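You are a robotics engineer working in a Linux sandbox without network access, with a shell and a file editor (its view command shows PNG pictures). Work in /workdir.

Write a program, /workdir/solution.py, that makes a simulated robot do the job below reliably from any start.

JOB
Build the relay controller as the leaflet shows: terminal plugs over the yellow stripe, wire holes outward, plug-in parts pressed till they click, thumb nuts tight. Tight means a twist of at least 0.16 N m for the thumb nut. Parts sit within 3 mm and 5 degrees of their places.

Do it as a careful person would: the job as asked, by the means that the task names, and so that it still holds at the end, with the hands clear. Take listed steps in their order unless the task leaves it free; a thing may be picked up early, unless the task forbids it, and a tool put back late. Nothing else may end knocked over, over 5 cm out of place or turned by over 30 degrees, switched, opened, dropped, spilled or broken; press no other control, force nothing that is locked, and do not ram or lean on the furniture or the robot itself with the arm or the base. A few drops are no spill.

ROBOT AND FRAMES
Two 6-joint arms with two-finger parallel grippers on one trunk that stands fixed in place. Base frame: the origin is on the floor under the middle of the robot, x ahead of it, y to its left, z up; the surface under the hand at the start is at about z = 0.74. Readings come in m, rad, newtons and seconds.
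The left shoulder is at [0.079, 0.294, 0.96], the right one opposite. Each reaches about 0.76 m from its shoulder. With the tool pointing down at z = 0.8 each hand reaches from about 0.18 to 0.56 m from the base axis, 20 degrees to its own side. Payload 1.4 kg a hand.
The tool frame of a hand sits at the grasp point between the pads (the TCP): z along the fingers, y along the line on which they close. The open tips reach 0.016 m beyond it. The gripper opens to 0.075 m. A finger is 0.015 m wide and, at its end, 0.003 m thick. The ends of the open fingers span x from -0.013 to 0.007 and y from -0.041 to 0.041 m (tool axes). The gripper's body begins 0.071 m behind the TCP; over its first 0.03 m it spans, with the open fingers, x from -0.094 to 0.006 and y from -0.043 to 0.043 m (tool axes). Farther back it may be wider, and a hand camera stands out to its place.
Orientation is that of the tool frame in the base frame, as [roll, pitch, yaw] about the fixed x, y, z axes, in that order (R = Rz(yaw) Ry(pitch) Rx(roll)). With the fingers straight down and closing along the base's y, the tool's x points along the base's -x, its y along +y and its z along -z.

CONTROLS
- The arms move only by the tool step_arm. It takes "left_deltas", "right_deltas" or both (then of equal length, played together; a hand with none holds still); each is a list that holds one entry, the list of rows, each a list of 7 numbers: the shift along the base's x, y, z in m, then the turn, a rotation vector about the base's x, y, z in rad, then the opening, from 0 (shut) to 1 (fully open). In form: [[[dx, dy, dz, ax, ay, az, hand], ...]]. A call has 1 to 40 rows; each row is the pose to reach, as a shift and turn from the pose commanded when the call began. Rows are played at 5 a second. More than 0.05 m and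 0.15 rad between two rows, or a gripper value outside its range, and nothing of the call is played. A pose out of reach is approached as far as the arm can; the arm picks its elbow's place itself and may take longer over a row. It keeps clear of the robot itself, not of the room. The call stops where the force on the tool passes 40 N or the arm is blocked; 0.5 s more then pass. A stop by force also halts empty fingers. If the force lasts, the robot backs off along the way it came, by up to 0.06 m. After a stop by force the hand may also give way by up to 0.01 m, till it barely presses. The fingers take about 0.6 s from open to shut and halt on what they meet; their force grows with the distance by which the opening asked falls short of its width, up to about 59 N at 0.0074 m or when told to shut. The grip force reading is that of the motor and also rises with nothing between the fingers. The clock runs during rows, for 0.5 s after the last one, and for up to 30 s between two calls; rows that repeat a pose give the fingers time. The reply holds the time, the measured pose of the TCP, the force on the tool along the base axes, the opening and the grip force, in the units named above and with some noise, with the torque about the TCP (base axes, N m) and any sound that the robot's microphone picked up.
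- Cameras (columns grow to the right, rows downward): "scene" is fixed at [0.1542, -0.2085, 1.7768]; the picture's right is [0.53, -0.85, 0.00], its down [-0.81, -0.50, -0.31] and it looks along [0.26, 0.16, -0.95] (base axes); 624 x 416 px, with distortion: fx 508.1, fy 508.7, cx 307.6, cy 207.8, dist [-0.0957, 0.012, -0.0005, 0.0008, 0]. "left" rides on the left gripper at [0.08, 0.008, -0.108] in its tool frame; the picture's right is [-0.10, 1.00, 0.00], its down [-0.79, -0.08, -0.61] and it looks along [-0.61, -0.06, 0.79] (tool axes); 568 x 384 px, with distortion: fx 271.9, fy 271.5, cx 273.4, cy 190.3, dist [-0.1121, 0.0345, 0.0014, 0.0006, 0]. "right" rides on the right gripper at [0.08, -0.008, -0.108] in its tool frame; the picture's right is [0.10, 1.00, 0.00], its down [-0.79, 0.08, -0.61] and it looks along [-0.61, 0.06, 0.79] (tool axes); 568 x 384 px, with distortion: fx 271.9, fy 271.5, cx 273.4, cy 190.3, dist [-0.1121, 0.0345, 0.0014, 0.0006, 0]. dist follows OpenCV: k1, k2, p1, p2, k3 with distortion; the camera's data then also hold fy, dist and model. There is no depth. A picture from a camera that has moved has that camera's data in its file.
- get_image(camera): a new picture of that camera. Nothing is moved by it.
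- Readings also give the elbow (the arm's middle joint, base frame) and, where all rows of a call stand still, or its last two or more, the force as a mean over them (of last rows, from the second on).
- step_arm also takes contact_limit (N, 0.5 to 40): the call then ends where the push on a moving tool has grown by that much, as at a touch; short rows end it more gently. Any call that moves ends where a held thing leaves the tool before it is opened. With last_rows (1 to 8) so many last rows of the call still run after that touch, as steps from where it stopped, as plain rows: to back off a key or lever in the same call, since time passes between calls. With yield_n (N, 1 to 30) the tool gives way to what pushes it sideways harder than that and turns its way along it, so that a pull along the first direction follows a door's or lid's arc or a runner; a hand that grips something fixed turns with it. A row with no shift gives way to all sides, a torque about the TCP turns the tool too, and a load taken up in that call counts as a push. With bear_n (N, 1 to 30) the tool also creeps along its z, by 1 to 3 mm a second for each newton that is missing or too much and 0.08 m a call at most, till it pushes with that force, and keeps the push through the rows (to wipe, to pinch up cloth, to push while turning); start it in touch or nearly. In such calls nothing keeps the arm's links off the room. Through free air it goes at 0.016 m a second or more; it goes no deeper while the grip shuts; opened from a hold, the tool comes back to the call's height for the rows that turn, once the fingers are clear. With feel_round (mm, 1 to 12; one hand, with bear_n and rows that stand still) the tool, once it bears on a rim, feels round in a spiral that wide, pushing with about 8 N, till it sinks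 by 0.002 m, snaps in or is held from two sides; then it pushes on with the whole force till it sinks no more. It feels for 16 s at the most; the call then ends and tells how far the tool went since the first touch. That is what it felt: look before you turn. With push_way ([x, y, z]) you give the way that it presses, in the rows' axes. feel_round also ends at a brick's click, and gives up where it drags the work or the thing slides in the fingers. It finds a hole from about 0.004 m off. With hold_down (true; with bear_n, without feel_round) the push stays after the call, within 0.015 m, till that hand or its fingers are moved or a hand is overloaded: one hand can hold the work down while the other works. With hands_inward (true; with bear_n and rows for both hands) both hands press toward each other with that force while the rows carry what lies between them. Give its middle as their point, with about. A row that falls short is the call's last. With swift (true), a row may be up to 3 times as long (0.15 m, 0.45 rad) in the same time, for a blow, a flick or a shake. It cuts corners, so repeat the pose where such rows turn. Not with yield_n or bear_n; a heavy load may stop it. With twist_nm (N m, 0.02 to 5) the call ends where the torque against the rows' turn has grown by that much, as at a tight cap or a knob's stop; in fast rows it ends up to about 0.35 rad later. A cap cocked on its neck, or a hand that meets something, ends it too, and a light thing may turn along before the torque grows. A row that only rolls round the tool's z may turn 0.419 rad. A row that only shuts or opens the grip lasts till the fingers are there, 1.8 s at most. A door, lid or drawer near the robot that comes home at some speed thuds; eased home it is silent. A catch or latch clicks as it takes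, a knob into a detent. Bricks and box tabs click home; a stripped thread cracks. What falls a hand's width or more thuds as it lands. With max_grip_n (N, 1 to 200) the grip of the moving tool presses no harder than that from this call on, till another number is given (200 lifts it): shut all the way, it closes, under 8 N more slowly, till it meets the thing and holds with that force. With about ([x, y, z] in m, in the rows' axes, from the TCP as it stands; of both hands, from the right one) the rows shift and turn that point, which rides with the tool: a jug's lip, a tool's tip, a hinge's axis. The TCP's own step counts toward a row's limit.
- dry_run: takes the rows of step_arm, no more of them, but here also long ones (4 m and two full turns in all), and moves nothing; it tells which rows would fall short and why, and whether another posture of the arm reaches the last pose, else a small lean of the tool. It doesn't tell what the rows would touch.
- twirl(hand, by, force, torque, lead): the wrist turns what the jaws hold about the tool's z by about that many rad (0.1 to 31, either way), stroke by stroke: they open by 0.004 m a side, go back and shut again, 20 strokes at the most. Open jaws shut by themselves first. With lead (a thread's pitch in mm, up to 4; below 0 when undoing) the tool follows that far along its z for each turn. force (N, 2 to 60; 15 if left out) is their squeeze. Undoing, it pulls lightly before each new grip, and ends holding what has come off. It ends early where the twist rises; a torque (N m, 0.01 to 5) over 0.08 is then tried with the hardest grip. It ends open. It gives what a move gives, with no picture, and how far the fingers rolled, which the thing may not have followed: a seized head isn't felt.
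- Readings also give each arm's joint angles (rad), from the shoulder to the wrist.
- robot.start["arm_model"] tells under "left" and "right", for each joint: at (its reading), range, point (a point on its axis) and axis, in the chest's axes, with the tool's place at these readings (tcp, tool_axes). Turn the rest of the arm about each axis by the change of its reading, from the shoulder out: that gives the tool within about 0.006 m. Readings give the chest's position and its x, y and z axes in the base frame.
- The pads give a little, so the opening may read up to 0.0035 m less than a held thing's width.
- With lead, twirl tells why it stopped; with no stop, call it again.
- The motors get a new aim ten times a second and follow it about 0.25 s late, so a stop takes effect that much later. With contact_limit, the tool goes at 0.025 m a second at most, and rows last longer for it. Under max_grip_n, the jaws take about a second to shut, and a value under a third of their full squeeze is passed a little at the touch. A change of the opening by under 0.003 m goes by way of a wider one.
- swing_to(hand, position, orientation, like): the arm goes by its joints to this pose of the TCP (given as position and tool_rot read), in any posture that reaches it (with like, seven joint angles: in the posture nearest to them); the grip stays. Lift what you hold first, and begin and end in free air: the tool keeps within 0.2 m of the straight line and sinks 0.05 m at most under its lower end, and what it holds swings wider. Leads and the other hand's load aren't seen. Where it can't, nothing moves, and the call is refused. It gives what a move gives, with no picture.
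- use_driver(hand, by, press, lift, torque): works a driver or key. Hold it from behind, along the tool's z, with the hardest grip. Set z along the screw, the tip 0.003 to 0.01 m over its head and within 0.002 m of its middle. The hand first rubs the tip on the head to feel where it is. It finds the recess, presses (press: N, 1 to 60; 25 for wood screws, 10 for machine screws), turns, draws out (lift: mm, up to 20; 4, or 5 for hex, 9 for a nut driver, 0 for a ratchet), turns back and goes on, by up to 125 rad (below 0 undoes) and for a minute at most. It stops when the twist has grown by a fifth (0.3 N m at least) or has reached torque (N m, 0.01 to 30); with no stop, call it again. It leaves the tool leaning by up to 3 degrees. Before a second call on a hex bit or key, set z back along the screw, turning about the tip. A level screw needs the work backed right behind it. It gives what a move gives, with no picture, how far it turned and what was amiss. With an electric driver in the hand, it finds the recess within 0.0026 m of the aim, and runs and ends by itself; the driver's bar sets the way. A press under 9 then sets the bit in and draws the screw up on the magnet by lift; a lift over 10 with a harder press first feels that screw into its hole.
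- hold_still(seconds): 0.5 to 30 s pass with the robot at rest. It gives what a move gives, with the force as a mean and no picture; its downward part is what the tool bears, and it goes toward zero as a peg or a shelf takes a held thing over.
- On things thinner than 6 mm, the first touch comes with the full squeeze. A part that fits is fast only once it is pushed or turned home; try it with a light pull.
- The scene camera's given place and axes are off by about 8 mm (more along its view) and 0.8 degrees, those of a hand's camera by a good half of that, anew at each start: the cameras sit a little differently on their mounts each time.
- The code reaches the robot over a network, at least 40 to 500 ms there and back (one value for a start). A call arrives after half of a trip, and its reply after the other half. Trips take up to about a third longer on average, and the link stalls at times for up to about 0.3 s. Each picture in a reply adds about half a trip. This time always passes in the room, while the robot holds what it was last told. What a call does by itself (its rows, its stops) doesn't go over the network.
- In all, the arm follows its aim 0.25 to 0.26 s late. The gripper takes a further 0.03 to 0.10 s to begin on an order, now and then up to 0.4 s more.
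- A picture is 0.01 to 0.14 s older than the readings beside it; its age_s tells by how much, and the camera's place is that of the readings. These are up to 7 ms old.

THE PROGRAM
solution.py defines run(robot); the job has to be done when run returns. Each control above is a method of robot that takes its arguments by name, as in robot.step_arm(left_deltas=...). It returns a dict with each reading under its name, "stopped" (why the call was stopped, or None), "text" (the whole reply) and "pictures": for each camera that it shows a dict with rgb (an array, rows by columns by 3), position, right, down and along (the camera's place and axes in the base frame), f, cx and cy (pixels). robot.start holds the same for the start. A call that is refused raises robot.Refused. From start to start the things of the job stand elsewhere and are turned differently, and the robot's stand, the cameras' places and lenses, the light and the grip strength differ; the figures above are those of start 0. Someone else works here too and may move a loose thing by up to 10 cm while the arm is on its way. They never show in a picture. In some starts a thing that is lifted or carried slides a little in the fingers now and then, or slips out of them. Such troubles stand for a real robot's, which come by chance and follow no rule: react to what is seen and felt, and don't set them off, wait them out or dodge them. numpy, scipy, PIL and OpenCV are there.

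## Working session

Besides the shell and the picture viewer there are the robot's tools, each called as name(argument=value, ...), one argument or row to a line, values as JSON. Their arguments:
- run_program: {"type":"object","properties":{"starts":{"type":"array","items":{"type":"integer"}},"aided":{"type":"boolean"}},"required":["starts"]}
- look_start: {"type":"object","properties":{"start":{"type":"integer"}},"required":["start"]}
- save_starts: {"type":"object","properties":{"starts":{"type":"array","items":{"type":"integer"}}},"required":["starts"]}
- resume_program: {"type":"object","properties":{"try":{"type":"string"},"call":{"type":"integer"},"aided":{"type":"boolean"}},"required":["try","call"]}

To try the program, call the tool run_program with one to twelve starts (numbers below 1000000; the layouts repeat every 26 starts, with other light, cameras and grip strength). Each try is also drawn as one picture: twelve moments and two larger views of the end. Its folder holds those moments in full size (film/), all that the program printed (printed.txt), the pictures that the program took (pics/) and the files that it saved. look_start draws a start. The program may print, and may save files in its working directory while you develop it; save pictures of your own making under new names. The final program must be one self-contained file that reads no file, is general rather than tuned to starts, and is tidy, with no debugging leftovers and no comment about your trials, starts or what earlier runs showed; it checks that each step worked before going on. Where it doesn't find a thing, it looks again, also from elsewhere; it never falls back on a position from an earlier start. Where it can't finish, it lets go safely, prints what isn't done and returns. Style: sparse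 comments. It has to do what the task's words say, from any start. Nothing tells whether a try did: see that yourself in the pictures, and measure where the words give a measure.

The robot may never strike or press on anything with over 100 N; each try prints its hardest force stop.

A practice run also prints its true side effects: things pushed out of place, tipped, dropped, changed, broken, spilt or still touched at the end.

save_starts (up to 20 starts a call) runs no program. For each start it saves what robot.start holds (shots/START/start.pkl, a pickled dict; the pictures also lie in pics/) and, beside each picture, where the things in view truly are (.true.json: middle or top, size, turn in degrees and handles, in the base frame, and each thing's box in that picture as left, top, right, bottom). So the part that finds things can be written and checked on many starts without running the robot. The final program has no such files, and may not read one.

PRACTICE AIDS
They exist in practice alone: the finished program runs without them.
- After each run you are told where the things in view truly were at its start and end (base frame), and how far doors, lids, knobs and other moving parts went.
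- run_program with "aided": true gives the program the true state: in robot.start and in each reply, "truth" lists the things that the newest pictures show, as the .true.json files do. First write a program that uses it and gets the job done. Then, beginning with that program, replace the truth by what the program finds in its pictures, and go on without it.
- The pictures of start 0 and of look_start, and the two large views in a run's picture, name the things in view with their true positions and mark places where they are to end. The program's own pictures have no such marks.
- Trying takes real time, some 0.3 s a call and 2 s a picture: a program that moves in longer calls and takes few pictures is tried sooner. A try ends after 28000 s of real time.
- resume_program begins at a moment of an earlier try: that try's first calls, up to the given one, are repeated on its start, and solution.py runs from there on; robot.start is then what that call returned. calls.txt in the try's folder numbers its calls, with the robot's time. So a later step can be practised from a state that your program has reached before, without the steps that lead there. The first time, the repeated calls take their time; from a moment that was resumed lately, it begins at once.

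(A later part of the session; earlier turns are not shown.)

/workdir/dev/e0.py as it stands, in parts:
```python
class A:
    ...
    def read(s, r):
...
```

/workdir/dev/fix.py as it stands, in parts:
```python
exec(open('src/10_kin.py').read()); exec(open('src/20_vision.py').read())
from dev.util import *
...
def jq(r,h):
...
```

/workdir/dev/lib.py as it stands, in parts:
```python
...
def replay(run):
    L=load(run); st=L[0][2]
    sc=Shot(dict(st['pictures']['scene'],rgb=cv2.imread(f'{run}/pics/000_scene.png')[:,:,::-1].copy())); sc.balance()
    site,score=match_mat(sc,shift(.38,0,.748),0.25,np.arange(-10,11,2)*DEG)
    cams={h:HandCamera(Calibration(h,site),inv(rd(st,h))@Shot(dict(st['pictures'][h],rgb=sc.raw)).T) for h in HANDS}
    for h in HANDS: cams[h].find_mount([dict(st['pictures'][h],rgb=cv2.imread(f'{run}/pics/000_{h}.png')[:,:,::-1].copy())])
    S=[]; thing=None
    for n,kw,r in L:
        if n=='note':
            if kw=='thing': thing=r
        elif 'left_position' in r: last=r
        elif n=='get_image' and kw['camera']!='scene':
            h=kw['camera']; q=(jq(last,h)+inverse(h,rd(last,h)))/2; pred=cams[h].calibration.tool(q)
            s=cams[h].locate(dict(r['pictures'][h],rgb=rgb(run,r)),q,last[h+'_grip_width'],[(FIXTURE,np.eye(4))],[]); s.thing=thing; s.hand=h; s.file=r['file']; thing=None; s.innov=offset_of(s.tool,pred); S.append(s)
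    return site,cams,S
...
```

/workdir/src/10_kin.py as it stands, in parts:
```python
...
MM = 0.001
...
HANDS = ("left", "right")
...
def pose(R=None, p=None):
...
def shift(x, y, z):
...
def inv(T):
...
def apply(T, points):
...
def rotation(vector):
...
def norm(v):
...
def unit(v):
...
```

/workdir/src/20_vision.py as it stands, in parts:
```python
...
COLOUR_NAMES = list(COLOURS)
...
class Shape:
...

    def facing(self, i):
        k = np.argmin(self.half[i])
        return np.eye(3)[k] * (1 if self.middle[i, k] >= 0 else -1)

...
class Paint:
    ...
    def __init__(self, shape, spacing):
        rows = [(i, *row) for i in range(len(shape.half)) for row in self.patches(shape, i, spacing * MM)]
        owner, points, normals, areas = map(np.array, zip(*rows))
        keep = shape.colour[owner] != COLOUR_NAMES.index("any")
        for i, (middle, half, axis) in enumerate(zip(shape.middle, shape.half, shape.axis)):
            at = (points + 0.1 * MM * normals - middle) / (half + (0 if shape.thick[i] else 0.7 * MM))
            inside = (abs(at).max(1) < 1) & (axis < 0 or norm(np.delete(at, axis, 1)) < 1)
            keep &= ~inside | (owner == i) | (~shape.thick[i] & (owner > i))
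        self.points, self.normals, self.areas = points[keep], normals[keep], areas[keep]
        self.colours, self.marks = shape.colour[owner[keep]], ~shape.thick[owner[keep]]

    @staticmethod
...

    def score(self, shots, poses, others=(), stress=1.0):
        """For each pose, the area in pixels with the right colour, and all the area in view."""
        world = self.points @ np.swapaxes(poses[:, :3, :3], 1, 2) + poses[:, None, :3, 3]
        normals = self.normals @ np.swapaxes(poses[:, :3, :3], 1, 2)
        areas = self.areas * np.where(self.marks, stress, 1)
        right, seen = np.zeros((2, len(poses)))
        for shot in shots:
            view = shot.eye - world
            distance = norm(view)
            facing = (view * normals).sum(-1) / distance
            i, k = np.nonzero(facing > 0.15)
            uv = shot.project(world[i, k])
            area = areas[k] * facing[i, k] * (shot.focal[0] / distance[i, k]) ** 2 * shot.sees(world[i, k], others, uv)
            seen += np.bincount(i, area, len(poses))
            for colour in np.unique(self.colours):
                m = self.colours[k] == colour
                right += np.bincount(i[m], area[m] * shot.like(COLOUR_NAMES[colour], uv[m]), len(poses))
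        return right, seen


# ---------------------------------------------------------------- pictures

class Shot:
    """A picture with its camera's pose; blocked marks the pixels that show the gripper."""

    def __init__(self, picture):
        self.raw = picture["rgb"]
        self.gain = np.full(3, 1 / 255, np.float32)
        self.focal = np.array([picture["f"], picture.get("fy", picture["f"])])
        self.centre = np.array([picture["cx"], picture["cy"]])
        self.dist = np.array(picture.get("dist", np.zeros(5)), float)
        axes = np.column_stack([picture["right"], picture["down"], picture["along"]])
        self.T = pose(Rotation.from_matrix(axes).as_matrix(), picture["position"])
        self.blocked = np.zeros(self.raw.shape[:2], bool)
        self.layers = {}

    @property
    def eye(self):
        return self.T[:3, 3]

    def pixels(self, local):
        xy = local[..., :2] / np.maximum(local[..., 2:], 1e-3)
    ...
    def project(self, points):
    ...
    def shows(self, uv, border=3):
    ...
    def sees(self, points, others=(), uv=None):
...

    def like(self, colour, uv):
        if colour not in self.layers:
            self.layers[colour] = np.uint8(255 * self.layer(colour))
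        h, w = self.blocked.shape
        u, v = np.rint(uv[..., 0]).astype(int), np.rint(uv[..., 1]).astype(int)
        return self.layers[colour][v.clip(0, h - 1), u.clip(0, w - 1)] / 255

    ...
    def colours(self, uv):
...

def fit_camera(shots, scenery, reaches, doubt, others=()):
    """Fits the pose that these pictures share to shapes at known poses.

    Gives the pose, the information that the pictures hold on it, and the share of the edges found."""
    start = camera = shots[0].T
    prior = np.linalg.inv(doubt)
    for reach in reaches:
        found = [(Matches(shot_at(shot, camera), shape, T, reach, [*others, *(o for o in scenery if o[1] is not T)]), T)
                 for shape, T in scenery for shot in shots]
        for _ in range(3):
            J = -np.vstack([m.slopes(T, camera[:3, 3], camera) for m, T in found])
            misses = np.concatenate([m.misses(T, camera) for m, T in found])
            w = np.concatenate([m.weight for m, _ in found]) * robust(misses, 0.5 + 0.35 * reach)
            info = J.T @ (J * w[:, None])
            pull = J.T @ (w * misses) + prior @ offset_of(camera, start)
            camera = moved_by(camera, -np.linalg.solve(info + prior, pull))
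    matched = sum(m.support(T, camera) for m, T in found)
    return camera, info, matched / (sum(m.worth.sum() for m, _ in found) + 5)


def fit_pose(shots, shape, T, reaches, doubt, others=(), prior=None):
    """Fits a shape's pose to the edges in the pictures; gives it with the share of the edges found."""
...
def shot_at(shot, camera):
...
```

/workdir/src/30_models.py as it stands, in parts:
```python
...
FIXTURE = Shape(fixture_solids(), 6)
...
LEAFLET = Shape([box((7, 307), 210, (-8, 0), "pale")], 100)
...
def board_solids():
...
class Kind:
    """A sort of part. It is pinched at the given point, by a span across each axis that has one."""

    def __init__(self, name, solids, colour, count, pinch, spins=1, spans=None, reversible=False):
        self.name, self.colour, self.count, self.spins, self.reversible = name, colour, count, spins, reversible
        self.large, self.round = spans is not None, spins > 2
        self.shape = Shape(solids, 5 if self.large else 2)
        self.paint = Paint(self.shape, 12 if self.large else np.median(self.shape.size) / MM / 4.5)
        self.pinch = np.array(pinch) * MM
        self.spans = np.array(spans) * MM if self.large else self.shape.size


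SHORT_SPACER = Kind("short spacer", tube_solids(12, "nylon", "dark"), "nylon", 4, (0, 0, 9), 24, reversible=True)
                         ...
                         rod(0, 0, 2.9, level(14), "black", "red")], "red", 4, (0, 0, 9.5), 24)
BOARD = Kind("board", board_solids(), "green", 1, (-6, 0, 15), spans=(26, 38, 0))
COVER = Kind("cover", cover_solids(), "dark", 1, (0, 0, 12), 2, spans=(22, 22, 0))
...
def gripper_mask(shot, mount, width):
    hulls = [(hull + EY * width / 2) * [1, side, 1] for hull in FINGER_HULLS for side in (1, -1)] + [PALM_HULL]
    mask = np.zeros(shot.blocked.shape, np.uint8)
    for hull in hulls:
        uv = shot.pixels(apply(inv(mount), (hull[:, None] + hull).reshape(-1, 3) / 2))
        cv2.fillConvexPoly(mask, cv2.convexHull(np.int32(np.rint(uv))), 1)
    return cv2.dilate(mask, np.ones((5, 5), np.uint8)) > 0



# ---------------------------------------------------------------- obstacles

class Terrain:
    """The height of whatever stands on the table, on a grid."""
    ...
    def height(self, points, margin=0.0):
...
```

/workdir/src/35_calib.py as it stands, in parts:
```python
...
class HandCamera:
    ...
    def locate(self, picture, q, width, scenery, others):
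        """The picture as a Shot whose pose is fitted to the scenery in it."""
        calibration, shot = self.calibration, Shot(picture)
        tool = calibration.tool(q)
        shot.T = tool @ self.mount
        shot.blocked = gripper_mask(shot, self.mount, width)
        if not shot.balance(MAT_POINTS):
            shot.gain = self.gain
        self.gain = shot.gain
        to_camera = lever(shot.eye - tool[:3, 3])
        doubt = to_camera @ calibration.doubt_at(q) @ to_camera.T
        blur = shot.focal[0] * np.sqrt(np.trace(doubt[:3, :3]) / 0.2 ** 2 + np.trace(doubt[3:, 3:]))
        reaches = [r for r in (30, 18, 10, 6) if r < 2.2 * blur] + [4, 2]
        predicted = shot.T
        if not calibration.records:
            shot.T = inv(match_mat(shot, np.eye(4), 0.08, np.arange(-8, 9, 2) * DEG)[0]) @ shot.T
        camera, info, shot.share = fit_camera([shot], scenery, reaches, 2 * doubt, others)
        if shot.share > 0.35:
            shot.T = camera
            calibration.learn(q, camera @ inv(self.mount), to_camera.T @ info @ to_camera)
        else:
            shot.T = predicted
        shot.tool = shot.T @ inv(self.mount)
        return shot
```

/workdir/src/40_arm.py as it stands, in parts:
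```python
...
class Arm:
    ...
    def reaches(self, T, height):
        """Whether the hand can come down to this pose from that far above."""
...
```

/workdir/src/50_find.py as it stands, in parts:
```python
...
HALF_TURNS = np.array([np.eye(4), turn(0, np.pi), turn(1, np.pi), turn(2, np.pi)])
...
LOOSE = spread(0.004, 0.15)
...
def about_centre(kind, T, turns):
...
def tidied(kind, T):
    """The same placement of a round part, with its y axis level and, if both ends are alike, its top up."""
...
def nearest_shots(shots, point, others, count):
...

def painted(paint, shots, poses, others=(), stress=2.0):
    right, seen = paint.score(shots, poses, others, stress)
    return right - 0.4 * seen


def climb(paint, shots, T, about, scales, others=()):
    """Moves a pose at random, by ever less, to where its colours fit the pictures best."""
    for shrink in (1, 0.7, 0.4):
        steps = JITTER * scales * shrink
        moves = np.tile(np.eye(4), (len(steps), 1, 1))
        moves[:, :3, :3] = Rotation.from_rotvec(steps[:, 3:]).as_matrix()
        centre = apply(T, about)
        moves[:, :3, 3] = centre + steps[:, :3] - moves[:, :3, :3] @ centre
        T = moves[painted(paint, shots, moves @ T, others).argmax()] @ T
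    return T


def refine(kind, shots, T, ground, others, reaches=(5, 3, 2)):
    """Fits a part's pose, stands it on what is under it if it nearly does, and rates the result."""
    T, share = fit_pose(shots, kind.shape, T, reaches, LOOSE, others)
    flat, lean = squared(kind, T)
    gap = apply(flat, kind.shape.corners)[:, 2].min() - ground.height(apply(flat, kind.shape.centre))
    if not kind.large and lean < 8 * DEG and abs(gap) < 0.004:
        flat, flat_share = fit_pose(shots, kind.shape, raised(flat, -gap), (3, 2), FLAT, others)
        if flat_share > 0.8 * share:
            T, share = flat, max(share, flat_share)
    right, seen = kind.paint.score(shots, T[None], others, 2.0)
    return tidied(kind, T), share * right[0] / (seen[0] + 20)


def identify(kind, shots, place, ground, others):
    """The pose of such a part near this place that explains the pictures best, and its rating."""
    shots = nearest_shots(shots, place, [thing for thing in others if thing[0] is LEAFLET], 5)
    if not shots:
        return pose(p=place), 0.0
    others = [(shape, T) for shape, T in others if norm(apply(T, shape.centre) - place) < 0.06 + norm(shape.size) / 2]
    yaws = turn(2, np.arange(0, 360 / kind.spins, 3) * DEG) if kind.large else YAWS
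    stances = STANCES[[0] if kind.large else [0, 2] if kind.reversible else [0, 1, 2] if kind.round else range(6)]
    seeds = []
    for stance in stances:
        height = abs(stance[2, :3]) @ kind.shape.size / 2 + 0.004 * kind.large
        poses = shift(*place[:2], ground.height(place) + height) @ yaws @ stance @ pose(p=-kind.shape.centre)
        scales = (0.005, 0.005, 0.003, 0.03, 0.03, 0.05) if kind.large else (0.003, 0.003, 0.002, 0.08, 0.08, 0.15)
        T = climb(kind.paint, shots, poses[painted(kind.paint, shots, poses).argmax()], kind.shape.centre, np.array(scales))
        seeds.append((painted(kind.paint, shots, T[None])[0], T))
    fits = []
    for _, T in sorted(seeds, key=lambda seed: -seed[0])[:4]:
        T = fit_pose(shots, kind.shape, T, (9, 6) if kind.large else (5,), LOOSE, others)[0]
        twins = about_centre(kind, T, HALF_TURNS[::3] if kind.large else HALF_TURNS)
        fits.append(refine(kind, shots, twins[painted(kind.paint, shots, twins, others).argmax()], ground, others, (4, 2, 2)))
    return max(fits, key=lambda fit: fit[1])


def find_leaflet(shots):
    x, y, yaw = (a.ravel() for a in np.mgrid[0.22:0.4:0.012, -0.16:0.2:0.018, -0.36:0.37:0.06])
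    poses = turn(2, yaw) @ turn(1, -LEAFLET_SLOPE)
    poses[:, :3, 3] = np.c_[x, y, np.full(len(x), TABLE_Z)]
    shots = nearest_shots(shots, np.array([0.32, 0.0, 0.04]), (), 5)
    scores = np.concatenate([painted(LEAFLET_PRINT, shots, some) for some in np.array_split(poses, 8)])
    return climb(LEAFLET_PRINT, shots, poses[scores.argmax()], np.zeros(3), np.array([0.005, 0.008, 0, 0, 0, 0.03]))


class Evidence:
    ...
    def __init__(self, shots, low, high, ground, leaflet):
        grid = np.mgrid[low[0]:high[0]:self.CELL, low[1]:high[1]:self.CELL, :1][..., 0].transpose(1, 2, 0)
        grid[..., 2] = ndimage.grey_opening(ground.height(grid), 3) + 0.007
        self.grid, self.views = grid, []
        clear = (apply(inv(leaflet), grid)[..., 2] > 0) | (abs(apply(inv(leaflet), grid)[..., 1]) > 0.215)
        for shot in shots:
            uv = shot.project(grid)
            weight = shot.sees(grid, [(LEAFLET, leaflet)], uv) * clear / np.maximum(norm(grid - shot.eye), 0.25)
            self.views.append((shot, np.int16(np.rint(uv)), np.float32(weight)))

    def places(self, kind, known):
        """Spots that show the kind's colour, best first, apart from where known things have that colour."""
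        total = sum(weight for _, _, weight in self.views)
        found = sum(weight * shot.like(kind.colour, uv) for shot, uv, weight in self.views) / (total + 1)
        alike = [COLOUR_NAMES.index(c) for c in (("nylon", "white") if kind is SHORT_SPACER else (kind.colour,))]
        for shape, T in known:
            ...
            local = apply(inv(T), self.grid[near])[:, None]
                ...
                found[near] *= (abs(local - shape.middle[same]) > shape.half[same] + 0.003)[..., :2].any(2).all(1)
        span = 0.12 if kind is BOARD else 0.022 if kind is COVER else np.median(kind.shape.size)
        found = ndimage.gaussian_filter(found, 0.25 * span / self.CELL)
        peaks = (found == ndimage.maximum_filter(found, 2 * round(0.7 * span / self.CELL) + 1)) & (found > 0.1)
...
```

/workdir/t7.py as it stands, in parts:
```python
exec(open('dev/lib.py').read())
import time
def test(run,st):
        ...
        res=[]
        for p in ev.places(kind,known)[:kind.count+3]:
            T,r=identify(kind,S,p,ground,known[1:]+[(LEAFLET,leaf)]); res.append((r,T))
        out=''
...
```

```bash
cd /workdir && python - <<'E'
s=open('src/20_vision.py').read()
s=s.replace("            i, k = np.nonzero(facing > 0.15)\n","            i, k = np.nonzero((facing > 0.15) & telling)\n")
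s=s.replace("        right, seen = np.zeros((2, len(poses)))\n","        telling = (self.colours != COLOUR_NAMES.index(\"nylon\")) | (normals[..., 2] > 0.5)\n        right, seen = np.zeros((2, len(poses)))\n")
s=s.replace("def fit_camera(shots, scenery, reaches, doubt, others=()):","def fit_camera(shots, scenery, reaches, doubt, others=(), least=5):").replace("(sum(m.worth.sum() for m, _ in found) + 5)","(sum(m.worth.sum() for m, _ in found) + least)")
open('src/20_vision.py','w').write(s)
s=open('src/35_calib.py').read()
s=s.replace("fit_camera([shot], scenery, reaches, 2 * doubt, others)","fit_camera([shot], scenery, reaches, 2 * doubt, others, 1.3 * reaches[0])")
open('src/35_calib.py','w').write(s)
s=open('src/30_models.py').read()
s=s.replace('spans=None, reversible=False):','spans=None, reversible=False, patch=None):')
s=s.replace("        self.pinch = np.array(pinch) * MM\n","        self.pinch = np.array(pinch) * MM\n        self.patch = self.shape.centre if patch is None else np.array(patch) * MM\n")
s=s.replace('Kind("board", board_solids(), "green", 1, (-6, 0, 15), spans=(26, 38, 0))','Kind("board", board_solids(), "orange", 1, (-6, 0, 15), spans=(26, 38, 0), patch=(-49.5, -30, 6))')
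s=s.replace('"""A sort of part. It is pinched at the given point, by a span across each axis that has one."""','"""A sort of part. It is spotted by a patch of its colour and pinched at a point, across any axis with a span."""')
open('src/30_models.py','w').write(s)
s=open('src/50_find.py').read()
a=s.index("    seeds = []"); b=s.index("def find_leaflet")
s=s[:a]+'''    scales = np.array((0.003, 0.003, 0.003, 0.03, 0.03, 0.04) if kind.large else (0.003, 0.003, 0.0015, 0.08, 0.08, 0.15))

    def best_of(poses, count):
        poses = np.array(poses)
        return list(poses[np.argsort(-painted(kind.paint, shots, poses))[:count]])

    seeds = []
    for stance in stances:
        poses = yaws @ stance @ pose(p=-kind.patch)
        z = ground.height(place) + 0.004 * kind.large - apply(poses[0], kind.shape.corners)[:, 2].min()
        seeds.append(climb(kind.paint, shots, best_of(shift(*place[:2], z) @ poses, 1)[0], kind.patch, scales))
    seeds = best_of(seeds, 3)
    if not kind.large:
        turned = [about_centre(kind, T, pose(rotation(T[2, :3] * np.pi / 2))) for T in seeds]
        seeds = best_of(seeds + [climb(kind.paint, shots, T, kind.patch, scales) for T in turned], 4)
    fits = []
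    for T in seeds:
        T = fit_pose(shots, kind.shape, T, (9, 6) if kind.large else (5,), LOOSE, others)[0]
        if not kind.large:
            T = best_of(about_centre(kind, T, HALF_TURNS), 1)[0]
        fits.append(refine(kind, shots, T, ground, others, (4, 2, 2)))
    return max(fits, key=lambda fit: fit[1])


'''+s[b:]
s=s.replace("span = 0.12 if kind is BOARD else 0.022 if kind is COVER else np.median(kind.shape.size)","span = min(np.median(kind.shape.size), 0.026)")
open('src/50_find.py','w').write(s)
s=open('dev/lib.py').read()
s=s.replace("    S=[]; thing=None\n","    for h in HANDS: cams[h].locate(dict(st['pictures'][h],rgb=cv2.imread(f'{run}/pics/000_{h}.png')[:,:,::-1].copy()),jq(st,h),.075,[(FIXTURE,np.eye(4))],[])\n    S=[]; thing=None\n")
open('dev/lib.py','w').write(s)
E
python t7.py
```

```text
leaflet [ 0.2565 -0.0376 -0.008 ] -2.6035186202285603 0.24445366859436035
0.5456202030181885
board 1.3  | 0.00 (228 -95) | 0.58 mai -0 -0 -0 t0/0 y0
cover 1.7  | 0.55 cle 0 0 1 t0/0 y0 | 0.03 lon 4 -2 -6 t6/0 y-37 | 0.04 plu -10 4 1 t3/90 y-50 | 0.06 (61 373)
relay 2.8  | 0.67 plu -0 0 0 t90/90 y-73 | 0.46 plu 0 0 -0 t0/0 y0 | 0.44 plu -0 0 -0 t0/0 y0
process 3.6  | 0.46 pro -0 0 0 t0/0 y0 | 0.00 (35 396)
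green p 4.6  | 0.61 gre -0 -0 0 t179/0 y179 | 0.31 (88 414) | 0.26 (49 331)
orange  5.3  | 0.53 ora -0 -0 0 t0/0 y0 | 0.46 (7 430)
thumb n 6.3  | 0.51 (150 -315) | 0.56 (211 247) | 0.55 (199 143) | 0.52 (77 134)
long sp 8.0  | 0.86 lon 0 0 0 t0/0 | 0.73 lon 0 0 0 t0/0 | 0.75 lon -0 1 0 t0/0 | 0.82 lon 1 0 0 t0/0 | 0.23 (89 403) | 0.29 (-141 290) | 0.29 (82 377)
short s 9.1  | 0.29 sho 2 1 0 t77/0 | 0.28 sho 0 0 0 t0/0 | 0.24 sho -1 -0 1 t9/0 | 0.00 (346 236) | 0.29 sho -0 1 0 t0/0 | 0.00 pro 5 -3 -1 t86/0 | 0.07 (-67 -82)
leaflet [ 0.2913  0.0598 -0.008 ] -2.7467477044698017 0.23947763442993164
0.5270116329193115
board 1.4  | 0.00 (274 221) | 0.54 mai 1 -0 -0 t5/5 y0 | 0.00 (280 245)
cover 1.9  | 0.71 cle 0 -0 1 t0/0 y0 | 0.06 (-45 334) | 0.00 (20 410) | 0.01 lon 4 -2 -10 t3/0 y20
relay 4.0  | 0.50 plu -0 0 -0 t0/0 y0 | 0.29 plu -0 -0 0 t0/0 y0 | 0.42 plu -0 0 -0 t0/0 y1 | 0.02 (221 303) | 0.04 (-141 446) | 0.02 (-46 323)
process 4.8  | 0.33 pro 1 -2 0 t0/0 y-179 | 0.01 (-20 394)
green p 5.7  | 0.60 gre 0 -1 0 t90/90 y0 | 0.22 (-71 404)
orange  6.6  | 0.67 ora -1 0 0 t90/90 y-179 | 0.01 (224 288) | 0.18 (-68 313)
thumb n 7.7  | 0.53 (218 -26) | 0.58 (-116 185) | 0.61 (197 -243) | 0.11 (241 295)
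long sp 9.5  | 0.88 lon -0 0 0 t0/0 | 0.72 lon -0 1 0 t0/0 | 0.81 lon -0 -0 0 t0/0 | 0.84 lon -0 0 0 t0/0 | 0.34 (-7 425) | 0.26 (8 401) | 0.26 (31 395)
short s 10.9  | 0.54 sho 0 0 0 t0/0 | 0.29 sho -0 0 0 t0/0 | 0.46 sho 0 0 0 t0/0 | 0.25 sho 0 0 0 t89/0 | 0.00 (130 243) | 0.00 (118 261) | 0.01 (203 384)
leaflet [ 0.2502 -0.0812 -0.008 ] 1.90980366654912 0.24597787857055664
0.5510704517364502
board 1.3  | 0.01 (260 -36) | 0.55 mai 0 -0 -0 t5/5 y0
cover 1.7  | 0.71 cle 0 -0 1 t0/0 y0 | 0.04 (14 321) | 0.01 lon 5 -2 -10 t1/0 y78 | 0.03 lon -4 -3 -4 t8/0 y9
relay 3.8  | 0.48 plu -1 -0 -0 t0/0 y0 | 0.46 plu 0 0 -0 t0/0 y0 | 0.45 plu 0 -1 -0 t0/0 y0 | 0.10 (202 -3) | 0.09 (201 44) | 0.02 (13 319)
process 4.2  | 0.13 pro 1 7 -1 t10/22 y33
green p 4.7  | 0.60 gre -0 -0 0 t0/0 y0
orange  5.6  | 0.68 ora -1 1 0 t90/90 y-179 | 0.43 (13 284) | 0.32 (16 295)
thumb n 6.7  | 0.51 (186 88) | 0.63 (129 -283) | 0.59 (106 -127) | 0.50 (162 314)
long sp 8.6  | 0.82 lon -0 0 0 t0/0 | 0.80 lon -1 0 0 t0/0 | 0.82 lon -0 -0 0 t0/0 | 0.78 lon -0 -0 0 t0/0 | 0.22 (34 324) | 0.35 (14 281) | 0.31 (-145 -177)
short s 10.1  | 0.60 sho 0 0 0 t0/0 | 0.68 sho 0 0 0 t0/0 | 0.41 sho 0 -0 0 t0/0 | 0.40 sho -0 0 0 t0/0 | 0.03 (-7 356) | 0.00 (231 49) | 0.01 (40 340)
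leaflet [ 0.2823 -0.0849 -0.008 ] -0.09951521287444294 0.2085869312286377
0.4604527950286865
board 1.3  | 0.62 mai 0 0 -0 t0/0 y0 | 0.00 (174 290) | 0.00 (149 255)
cover 1.7  | 0.56 cle 0 1 1 t4/5 y0 | 0.14 (-80 257) | 0.05 plu -3 -3 -6 t1/0 y-74 | 0.07 (-136 195)
relay 3.6  | 0.61 plu 1 0 0 t89/90 y-69 | 0.50 plu -1 0 -0 t0/0 y0 | 0.52 plu 0 -0 -0 t0/0 y0 | 0.11 (201 18) | 0.02 (223 166)
process 4.0  | 0.33 pro -1 0 1 t51/0 y179
green p 5.2  | 0.73 gre 0 -0 0 t0/0 y0 | 0.46 (-81 288) | 0.29 (-86 325) | 0.54 (-122 215)
orange  6.4  | 0.32 (141 345) | 0.31 (-103 252) | 0.04 (92 315) | 0.00 (226 179)
thumb n 7.4  | 0.46 thu -0 1 -0 t0/0 | 0.54 (215 -108) | 0.73 (-120 -53) | 0.25 (222 162)
long sp 9.1  | 0.82 lon 0 -0 0 t0/0 | 0.81 lon -0 -0 0 t0/0 | 0.36 cle 3 2 -5 t15/5 | 0.78 lon -0 0 0 t0/0 | 0.83 lon -0 1 0 t0/0 | 0.24 (-73 283) | 0.38 (-68 321)
short s 10.5  | 0.47 sho -1 -0 0 t89/90 | 0.61 sho -0 -0 0 t0/0 | 0.58 sho 0 0 0 t0/0 | 0.11 (-76 -309) | 0.10 (-113 -308) | 0.60 sho -0 -0 0 t0/0 | 0.00 (114 359)
leaflet [ 0.288  -0.0512 -0.008 ] 1.8892456415501804 0.14177942276000977
0.4246077537536621
board 1.0  | 0.55 mai 1 0 -0 t0/0 y0 | 0.00 (275 374)
cover 1.4  | 0.60 cle 0 0 1 t0/0 y0 | 0.02 (111 150) | 0.07 (-102 177) | 0.05 lon 8 -1 -8 t6/0 y54
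relay 2.9  | 0.43 plu -1 0 -0 t0/0 y0 | 0.45 plu 2 -1 -0 t0/0 y0 | 0.50 plu -0 0 -0 t0/0 y0 | 0.15 (195 -3)
process 3.6  | 0.37 pro -6 -9 0 t0/0 y-179 | 0.04 (-32 257)
green p 5.0  | 0.60 gre 0 -0 0 t179/0 y0 | 0.56 (-126 280) | 0.53 (-120 291) | 0.43 (-125 266)
orange  6.1  | 0.68 ora -0 1 -0 t90/90 y51 | 0.40 (3 218) | 0.54 (-6 208) | 0.34 (0 209)
thumb n 7.0  | 0.56 (164 -286) | 0.57 (149 334) | 0.57 (123 -332) | 0.51 (192 -36)
long sp 8.7  | 0.82 lon -0 -0 0 t0/0 | 0.84 lon 0 1 0 t0/0 | 0.79 lon -0 0 0 t0/0 | 0.86 lon -0 0 0 t0/0 | 0.40 (-113 176) | 0.13 (7 257) | 0.55 (-85 206)
short s 10.1  | 0.47 sho -0 -0 0 t0/0 | 0.34 sho 2 -0 0 t89/0 | 0.42 sho -0 -0 0 t0/0 | 0.40 sho -0 1 0 t0/0 | 0.15 (39 383) | 0.00 (137 140) | 0.01 (191 0)
```

```bash
cd /workdir && python - <<'E'
s=open('src/20_vision.py').read()
s=s.replace("    def score(self, shots, poses, others=(), stress=1.0):","    def score(self, shots, poses, others=()):")
s=s.replace("np.where(self.marks, stress, 1)","np.where(self.marks, 0.2, 1)")
s=s.replace("        self.colours, self.marks = shape.colour[owner[keep]], ~shape.thick[owner[keep]]\n","        self.colours = shape.colour[owner[keep]]\n        self.marks = (~shape.thick & (shape.outside != COLOUR_NAMES.index(\"any\")))[owner[keep]]\n")
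s=s.replace('''        return right, seen
''','''        return right, seen

    def contrast(self, shots, T, others=()):
        """How clearly the markings in view differ from the faces that bear them; below 0 if they don't."""
        world, normals = apply(T, self.points), self.normals @ T[:3, :3].T
        total = weight = 0
        for shot in shots:
            view = shot.eye - world
            facing = (unit(view) * normals).sum(1)
            seen, rgb = (facing > 0.3) & shot.sees(world, others), shot.colours(shot.project(world))
            for normal in np.unique(self.normals[self.marks & seen], axis=0):
                face = seen & (self.normals @ normal > 0.99)
                mark, plain = face & self.marks, face & ~self.marks
                if plain.sum() >= 3:
                    ground = np.median(rgb[plain], 0)
                    area = (self.areas * facing * (shot.focal[0] / norm(view)) ** 2)[mark].sum()
                    total += area * (np.minimum(norm(rgb[mark] - ground) / (0.05 + ground.max()), 0.5).mean() - 0.14)
                    weight += area
        return total / (weight + 10)

    def rating(self, shots, T, others=()):
        right, seen = self.score(shots, T[None], others)
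        return right[0] / (seen[0] + 20) * (1 + 1.5 * self.contrast(shots, T, others))
''')
s=s.replace('''    def like(self, colour, uv):''','''    def without(self, hulls):
        """The same picture with these convex bodies blocked."""
        mask = np.uint8(self.blocked)
        for hull in hulls:
            local = apply(inv(self.T), (hull[:, None] + hull).reshape(-1, 3) / 2)
            local = local[local[:, 2] > 0.5 * norm(local[:, :2])]
            if len(local) > 2:
                cv2.fillConvexPoly(mask, cv2.convexHull(np.int32(np.rint(self.pixels(local)))), 1)
        view = copy.copy(self)
        view.blocked = mask > 0
        return view

    def like(self, colour, uv):''')
s=s.replace('''    def facing(self, i):''','''    def hull(self, i, grow):
        return self.middle[i] + np.array(list(itertools.product((1, -1), repeat=3))) * (self.half[i] + grow)

    def facing(self, i):''')
open('src/20_vision.py','w').write(s)
s=open('src/30_models.py').read()
a=s.index("    mask = np.zeros(shot.blocked.shape"); b=s.index("\n\n# ---------------------------------------------------------------- obstacles")
s=s[:a]+"    return cv2.dilate(np.uint8(shot_at(shot, mount).without(hulls).blocked), np.ones((5, 5), np.uint8)) > 0\n"+s[b:]
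open('src/30_models.py','w').write(s)
s=open('src/50_find.py').read()
s=s.replace('''def painted(paint, shots, poses, others=(), stress=2.0):
    right, seen = paint.score(shots, poses, others, stress)''','''def painted(paint, shots, poses):
    right, seen = paint.score(shots, poses)''').replace("def climb(paint, shots, T, about, scales, others=()):","def climb(paint, shots, T, about, scales):").replace("moves @ T, others)","moves @ T)")
s=s.replace('''    right, seen = kind.paint.score(shots, T[None], others, 2.0)
    return tidied(kind, T), share * right[0] / (seen[0] + 20)''','''    return tidied(kind, T), share * kind.paint.rating(shots, T, others)''')
s=s.replace("T = best_of(about_centre(kind, T, HALF_TURNS), 1)[0]","T = max(about_centre(kind, T, HALF_TURNS), key=lambda twin: kind.paint.rating(shots, twin, others))")
s=s.replace('''def painted(''','''def unexplained(kind, shots, known):
    """The pictures without the known things that could be taken for this kind of part."""
    alike = [COLOUR_NAMES.index(c) for c in (("white", "any") if kind is SHORT_SPACER else (kind.colour,))]
    hulls = [apply(T, shape.hull(i, 0.001)) for shape, T in known
             for i in ([0] if shape.size.max() < 0.05 else np.flatnonzero(np.isin(shape.colour, alike)))
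             if kind is not SHORT_SPACER or shape.half[i].max() < 0.04]
    return [shot.without(hulls) for shot in shots]


def painted(''')
s=s.replace('''    shots = nearest_shots(shots, place, [thing for thing in others if thing[0] is LEAFLET], 5)
''','''    shots = unexplained(kind, nearest_shots(shots, place, [thing for thing in others if thing[0] is LEAFLET], 5), others)
''')
s=s.replace("    others = [(shape, T) for shape, T in others if norm(apply(T, shape.centre) - place) < 0.06 + norm(shape.size) / 2]\n","    others = [(shape, T) for shape, T in others if shape is BOARD.shape]\n")
a=s.index("        total = sum(weight for"); b=s.index("        span = min(")
s=s[:a]+'''        found, total = 0, 2
        for shot, (uv, weight) in zip(unexplained(kind, self.shots, known), self.views):
            weight = weight * shot.shows(uv)
            found, total = found + weight * shot.like(kind.colour, uv), total + weight
'''+s[b:].replace("gaussian_filter(found,","gaussian_filter(found / total,")
s=s.replace("self.grid, self.views = grid, []","self.grid, self.shots, self.views = grid, shots, []").replace("self.views.append((shot, np.int16","self.views.append((np.int16")
s=s.replace('"""Spots that show the kind\'s colour, best first, apart from where known things have that colour."""','"""Spots that show the kind\'s colour, best first."""')
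open('src/50_find.py','w').write(s)
E
sed -i 's/known\[1:\]+/known+/; s/kind.count+3/kind.count+2/' t7.py; python t7.py | grep -v '^[0-9]\|^leaf' | cut -c1-210
```

```text
board 1.3  | 0.01 (227 -96) | 0.89 mai -0 -0 -0 t0/0 y0
cover 1.6  | 0.55 cle 0 0 1 t0/0 y0 | 0.03 lon 2 -2 -5 t4/0 y-21 | 0.07 (60 366)
relay 2.7  | 0.67 plu -0 0 0 t90/90 y-57 | 0.45 plu 0 0 -0 t0/0 y0 | 0.42 plu -0 0 -0 t0/0 y0
process 3.1  | 0.56 pro -0 0 0 t0/0 y0
green p 3.6  | 0.82 gre -0 -0 0 t0/0 y0
orange  3.9  | 0.78 ora -0 -0 0 t0/0 y0
thumb n 5.0  | 0.84 (150 -315) | 0.89 (211 247) | 0.87 (199 143) | 0.84 (77 134)
long sp 6.7  | 1.05 lon 0 0 0 t0/0 | 1.25 lon 0 0 0 t0/0 | 1.08 lon -0 1 0 t0/0 | 1.18 lon 1 0 0 t0/0 | 0.29 (-141 290) | 0.39 (63 418)
short s 8.1  | 0.60 sho 0 -0 0 t0/0 | 0.60 sho 0 0 0 t0/0 | 0.46 sho -1 -1 1 t10/0 | 0.63 sho -0 1 0 t0/0 | 0.05 (-69 -82) | 0.02 (-64 92)
board 1.4  | 0.01 (250 236) | 0.83 mai 1 -0 -0 t5/5 y0 | 0.00 (278 247)
cover 1.7  | 0.71 cle 0 -0 1 t0/0 y0 | 0.09 (-46 326) | 0.01 lon 4 -2 -10 t3/0 y20
relay 3.7  | 0.49 plu -0 0 -0 t0/0 y0 | 0.27 plu -0 -0 0 t0/0 y0 | 0.40 plu -0 0 -0 t0/0 y1 | 0.03 (230 289) | 0.02 (-137 446)
process 4.2  | 0.41 pro 1 -2 0 t0/0 y-179
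green p 5.2  | 0.68 gre 0 -1 0 t89/90 y178 | 0.48 (21 284)
orange  5.8  | 0.86 ora -1 0 0 t90/90 y0 | 0.01 (234 283)
thumb n 7.0  | 0.83 (218 -26) | 0.93 (-116 185) | 0.93 (197 -243) | 0.12 (241 295)
long sp 8.7  | 1.32 lon -0 0 0 t0/0 | 1.26 lon -0 0 0 t0/0 | 1.18 lon -0 0 0 t0/0 | 1.07 lon -0 1 0 t0/0 | 0.19 (-44 321) | 0.27 (10 263)
short s 10.3  | 0.98 sho 0 0 0 t0/0 | 0.89 sho 0 0 0 t0/0 | 0.57 sho -0 0 0 t0/0 | 0.46 sho 0 0 0 t0/0 | 0.05 (9 28) | 0.10 (208 185)
board 1.1  | 0.02 (270 -27) | 0.86 mai 0 -0 -0 t5/5 y0
cover 1.4  | 0.71 cle 0 -0 1 t0/0 y0 | 0.02 (22 319) | 0.01 lon 5 -2 -10 t1/0 y78
relay 3.0  | 0.46 plu -1 -0 -0 t0/0 y0 | 0.44 plu 0 0 -0 t0/0 y0 | 0.37 plu 0 -1 -0 t0/0 y0 | 0.02 (4 311)
process 3.6  | 0.57 pro -0 -0 1 t21/22 y0
green p 4.1  | 0.89 gre -0 -0 0 t0/0 y0
orange  4.4  | 0.89 ora -1 1 0 t90/90 y0
thumb n 5.6  | 0.84 (186 88) | 1.02 (129 -283) | 0.88 (106 -127) | 0.77 (162 314)
long sp 7.4  | 1.23 lon -0 0 0 t0/0 | 1.18 lon -1 0 0 t0/0 | 1.20 lon -0 -0 0 t0/0 | 1.09 lon -0 -0 0 t0/0 | 0.17 (36 322) | 0.33 (-9 279)
short s 8.8  | 1.00 sho 0 0 0 t0/0 | 1.10 sho 0 0 0 t0/0 | 0.76 sho -0 0 0 t0/0 | 0.67 sho 0 -0 0 t0/0 | 0.04 (209 25) | 0.00 (206 -138)
board 1.3  | 0.96 mai 0 0 -0 t0/0 y0 | 0.00 (174 289) | 0.01 (62 267)
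cover 1.6  | 0.57 cle 0 1 1 t4/5 y0 | 0.14 (-80 259) | 0.05 plu -3 -2 -8 t3/0 y-74
relay 3.2  | 0.61 plu 1 0 0 t89/90 y-71 | 0.48 plu -1 0 -0 t0/0 y0 | 0.52 plu 0 -0 -0 t0/0 y0 | 0.01 (213 175)
process 3.7  | 0.81 pro 0 -0 0 t0/0 y0
green p 4.5  | 1.01 gre 0 -0 0 t0/0 y0 | 0.44 (17 328)
orange  5.2  | 0.47 (141 345) | 0.04 (93 315)
thumb n 6.4  | 0.69 thu -0 1 -0 t0/0 | 0.84 (215 -108) | 1.15 (-120 -53) | 0.33 (222 162)
long sp 8.1  | 1.23 lon 0 -0 0 t0/0 | 1.16 lon -0 0 0 t0/0 | 1.28 lon -0 -0 0 t0/0 | 0.25 (-101 280) | 0.27 (-80 321) | 0.23 (-96 249)
short s 9.6  | 0.56 sho -1 -0 0 t89/90 | 0.97 sho -0 -0 0 t0/0 | 0.95 sho 0 0 0 t0/0 | 0.10 (-81 -312) | 1.06 sho -0 0 0 t0/0 | 0.11 (-110 -317)
board 1.0  | 0.85 mai 1 0 -0 t0/0 y0 | 0.00 (275 374)
cover 1.3  | 0.61 cle 0 0 1 t0/0 y0 | 0.01 plu -8 6 -4 t3/0 y-33 | 0.06 (-101 177)
relay 2.6  | 0.43 plu -1 0 -0 t0/0 y0 | 0.43 plu 2 -1 -0 t0/0 y0 | 0.48 plu -0 0 -0 t0/0 y0
process 3.1  | 0.67 pro 0 -0 0 t0/0 y0
green p 3.7  | 0.80 gre 0 -0 0 t0/0 y0
orange  4.0  | 0.67 ora -0 1 -0 t89/90 y-125
thumb n 5.2  | 0.88 (164 -286) | 0.89 (149 334) | 0.91 (123 -332) | 0.80 (192 -36)
long sp 6.9  | 1.22 lon -0 -0 0 t0/0 | 1.16 lon -0 0 0 t0/0 | 1.22 lon 0 1 0 t0/0 | 1.25 lon -0 0 0 t0/0 | 0.13 (12 240) | 0.46 (-79 196)
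short s 8.3  | 0.73 sho -0 -0 0 t0/0 | 0.94 sho -0 -0 0 t0/0 | 0.82 sho -0 -0 0 t0/0 | 0.75 sho -0 1 0 t0/0 | 0.02 (194 5) | 0.05 (13 -24)
```

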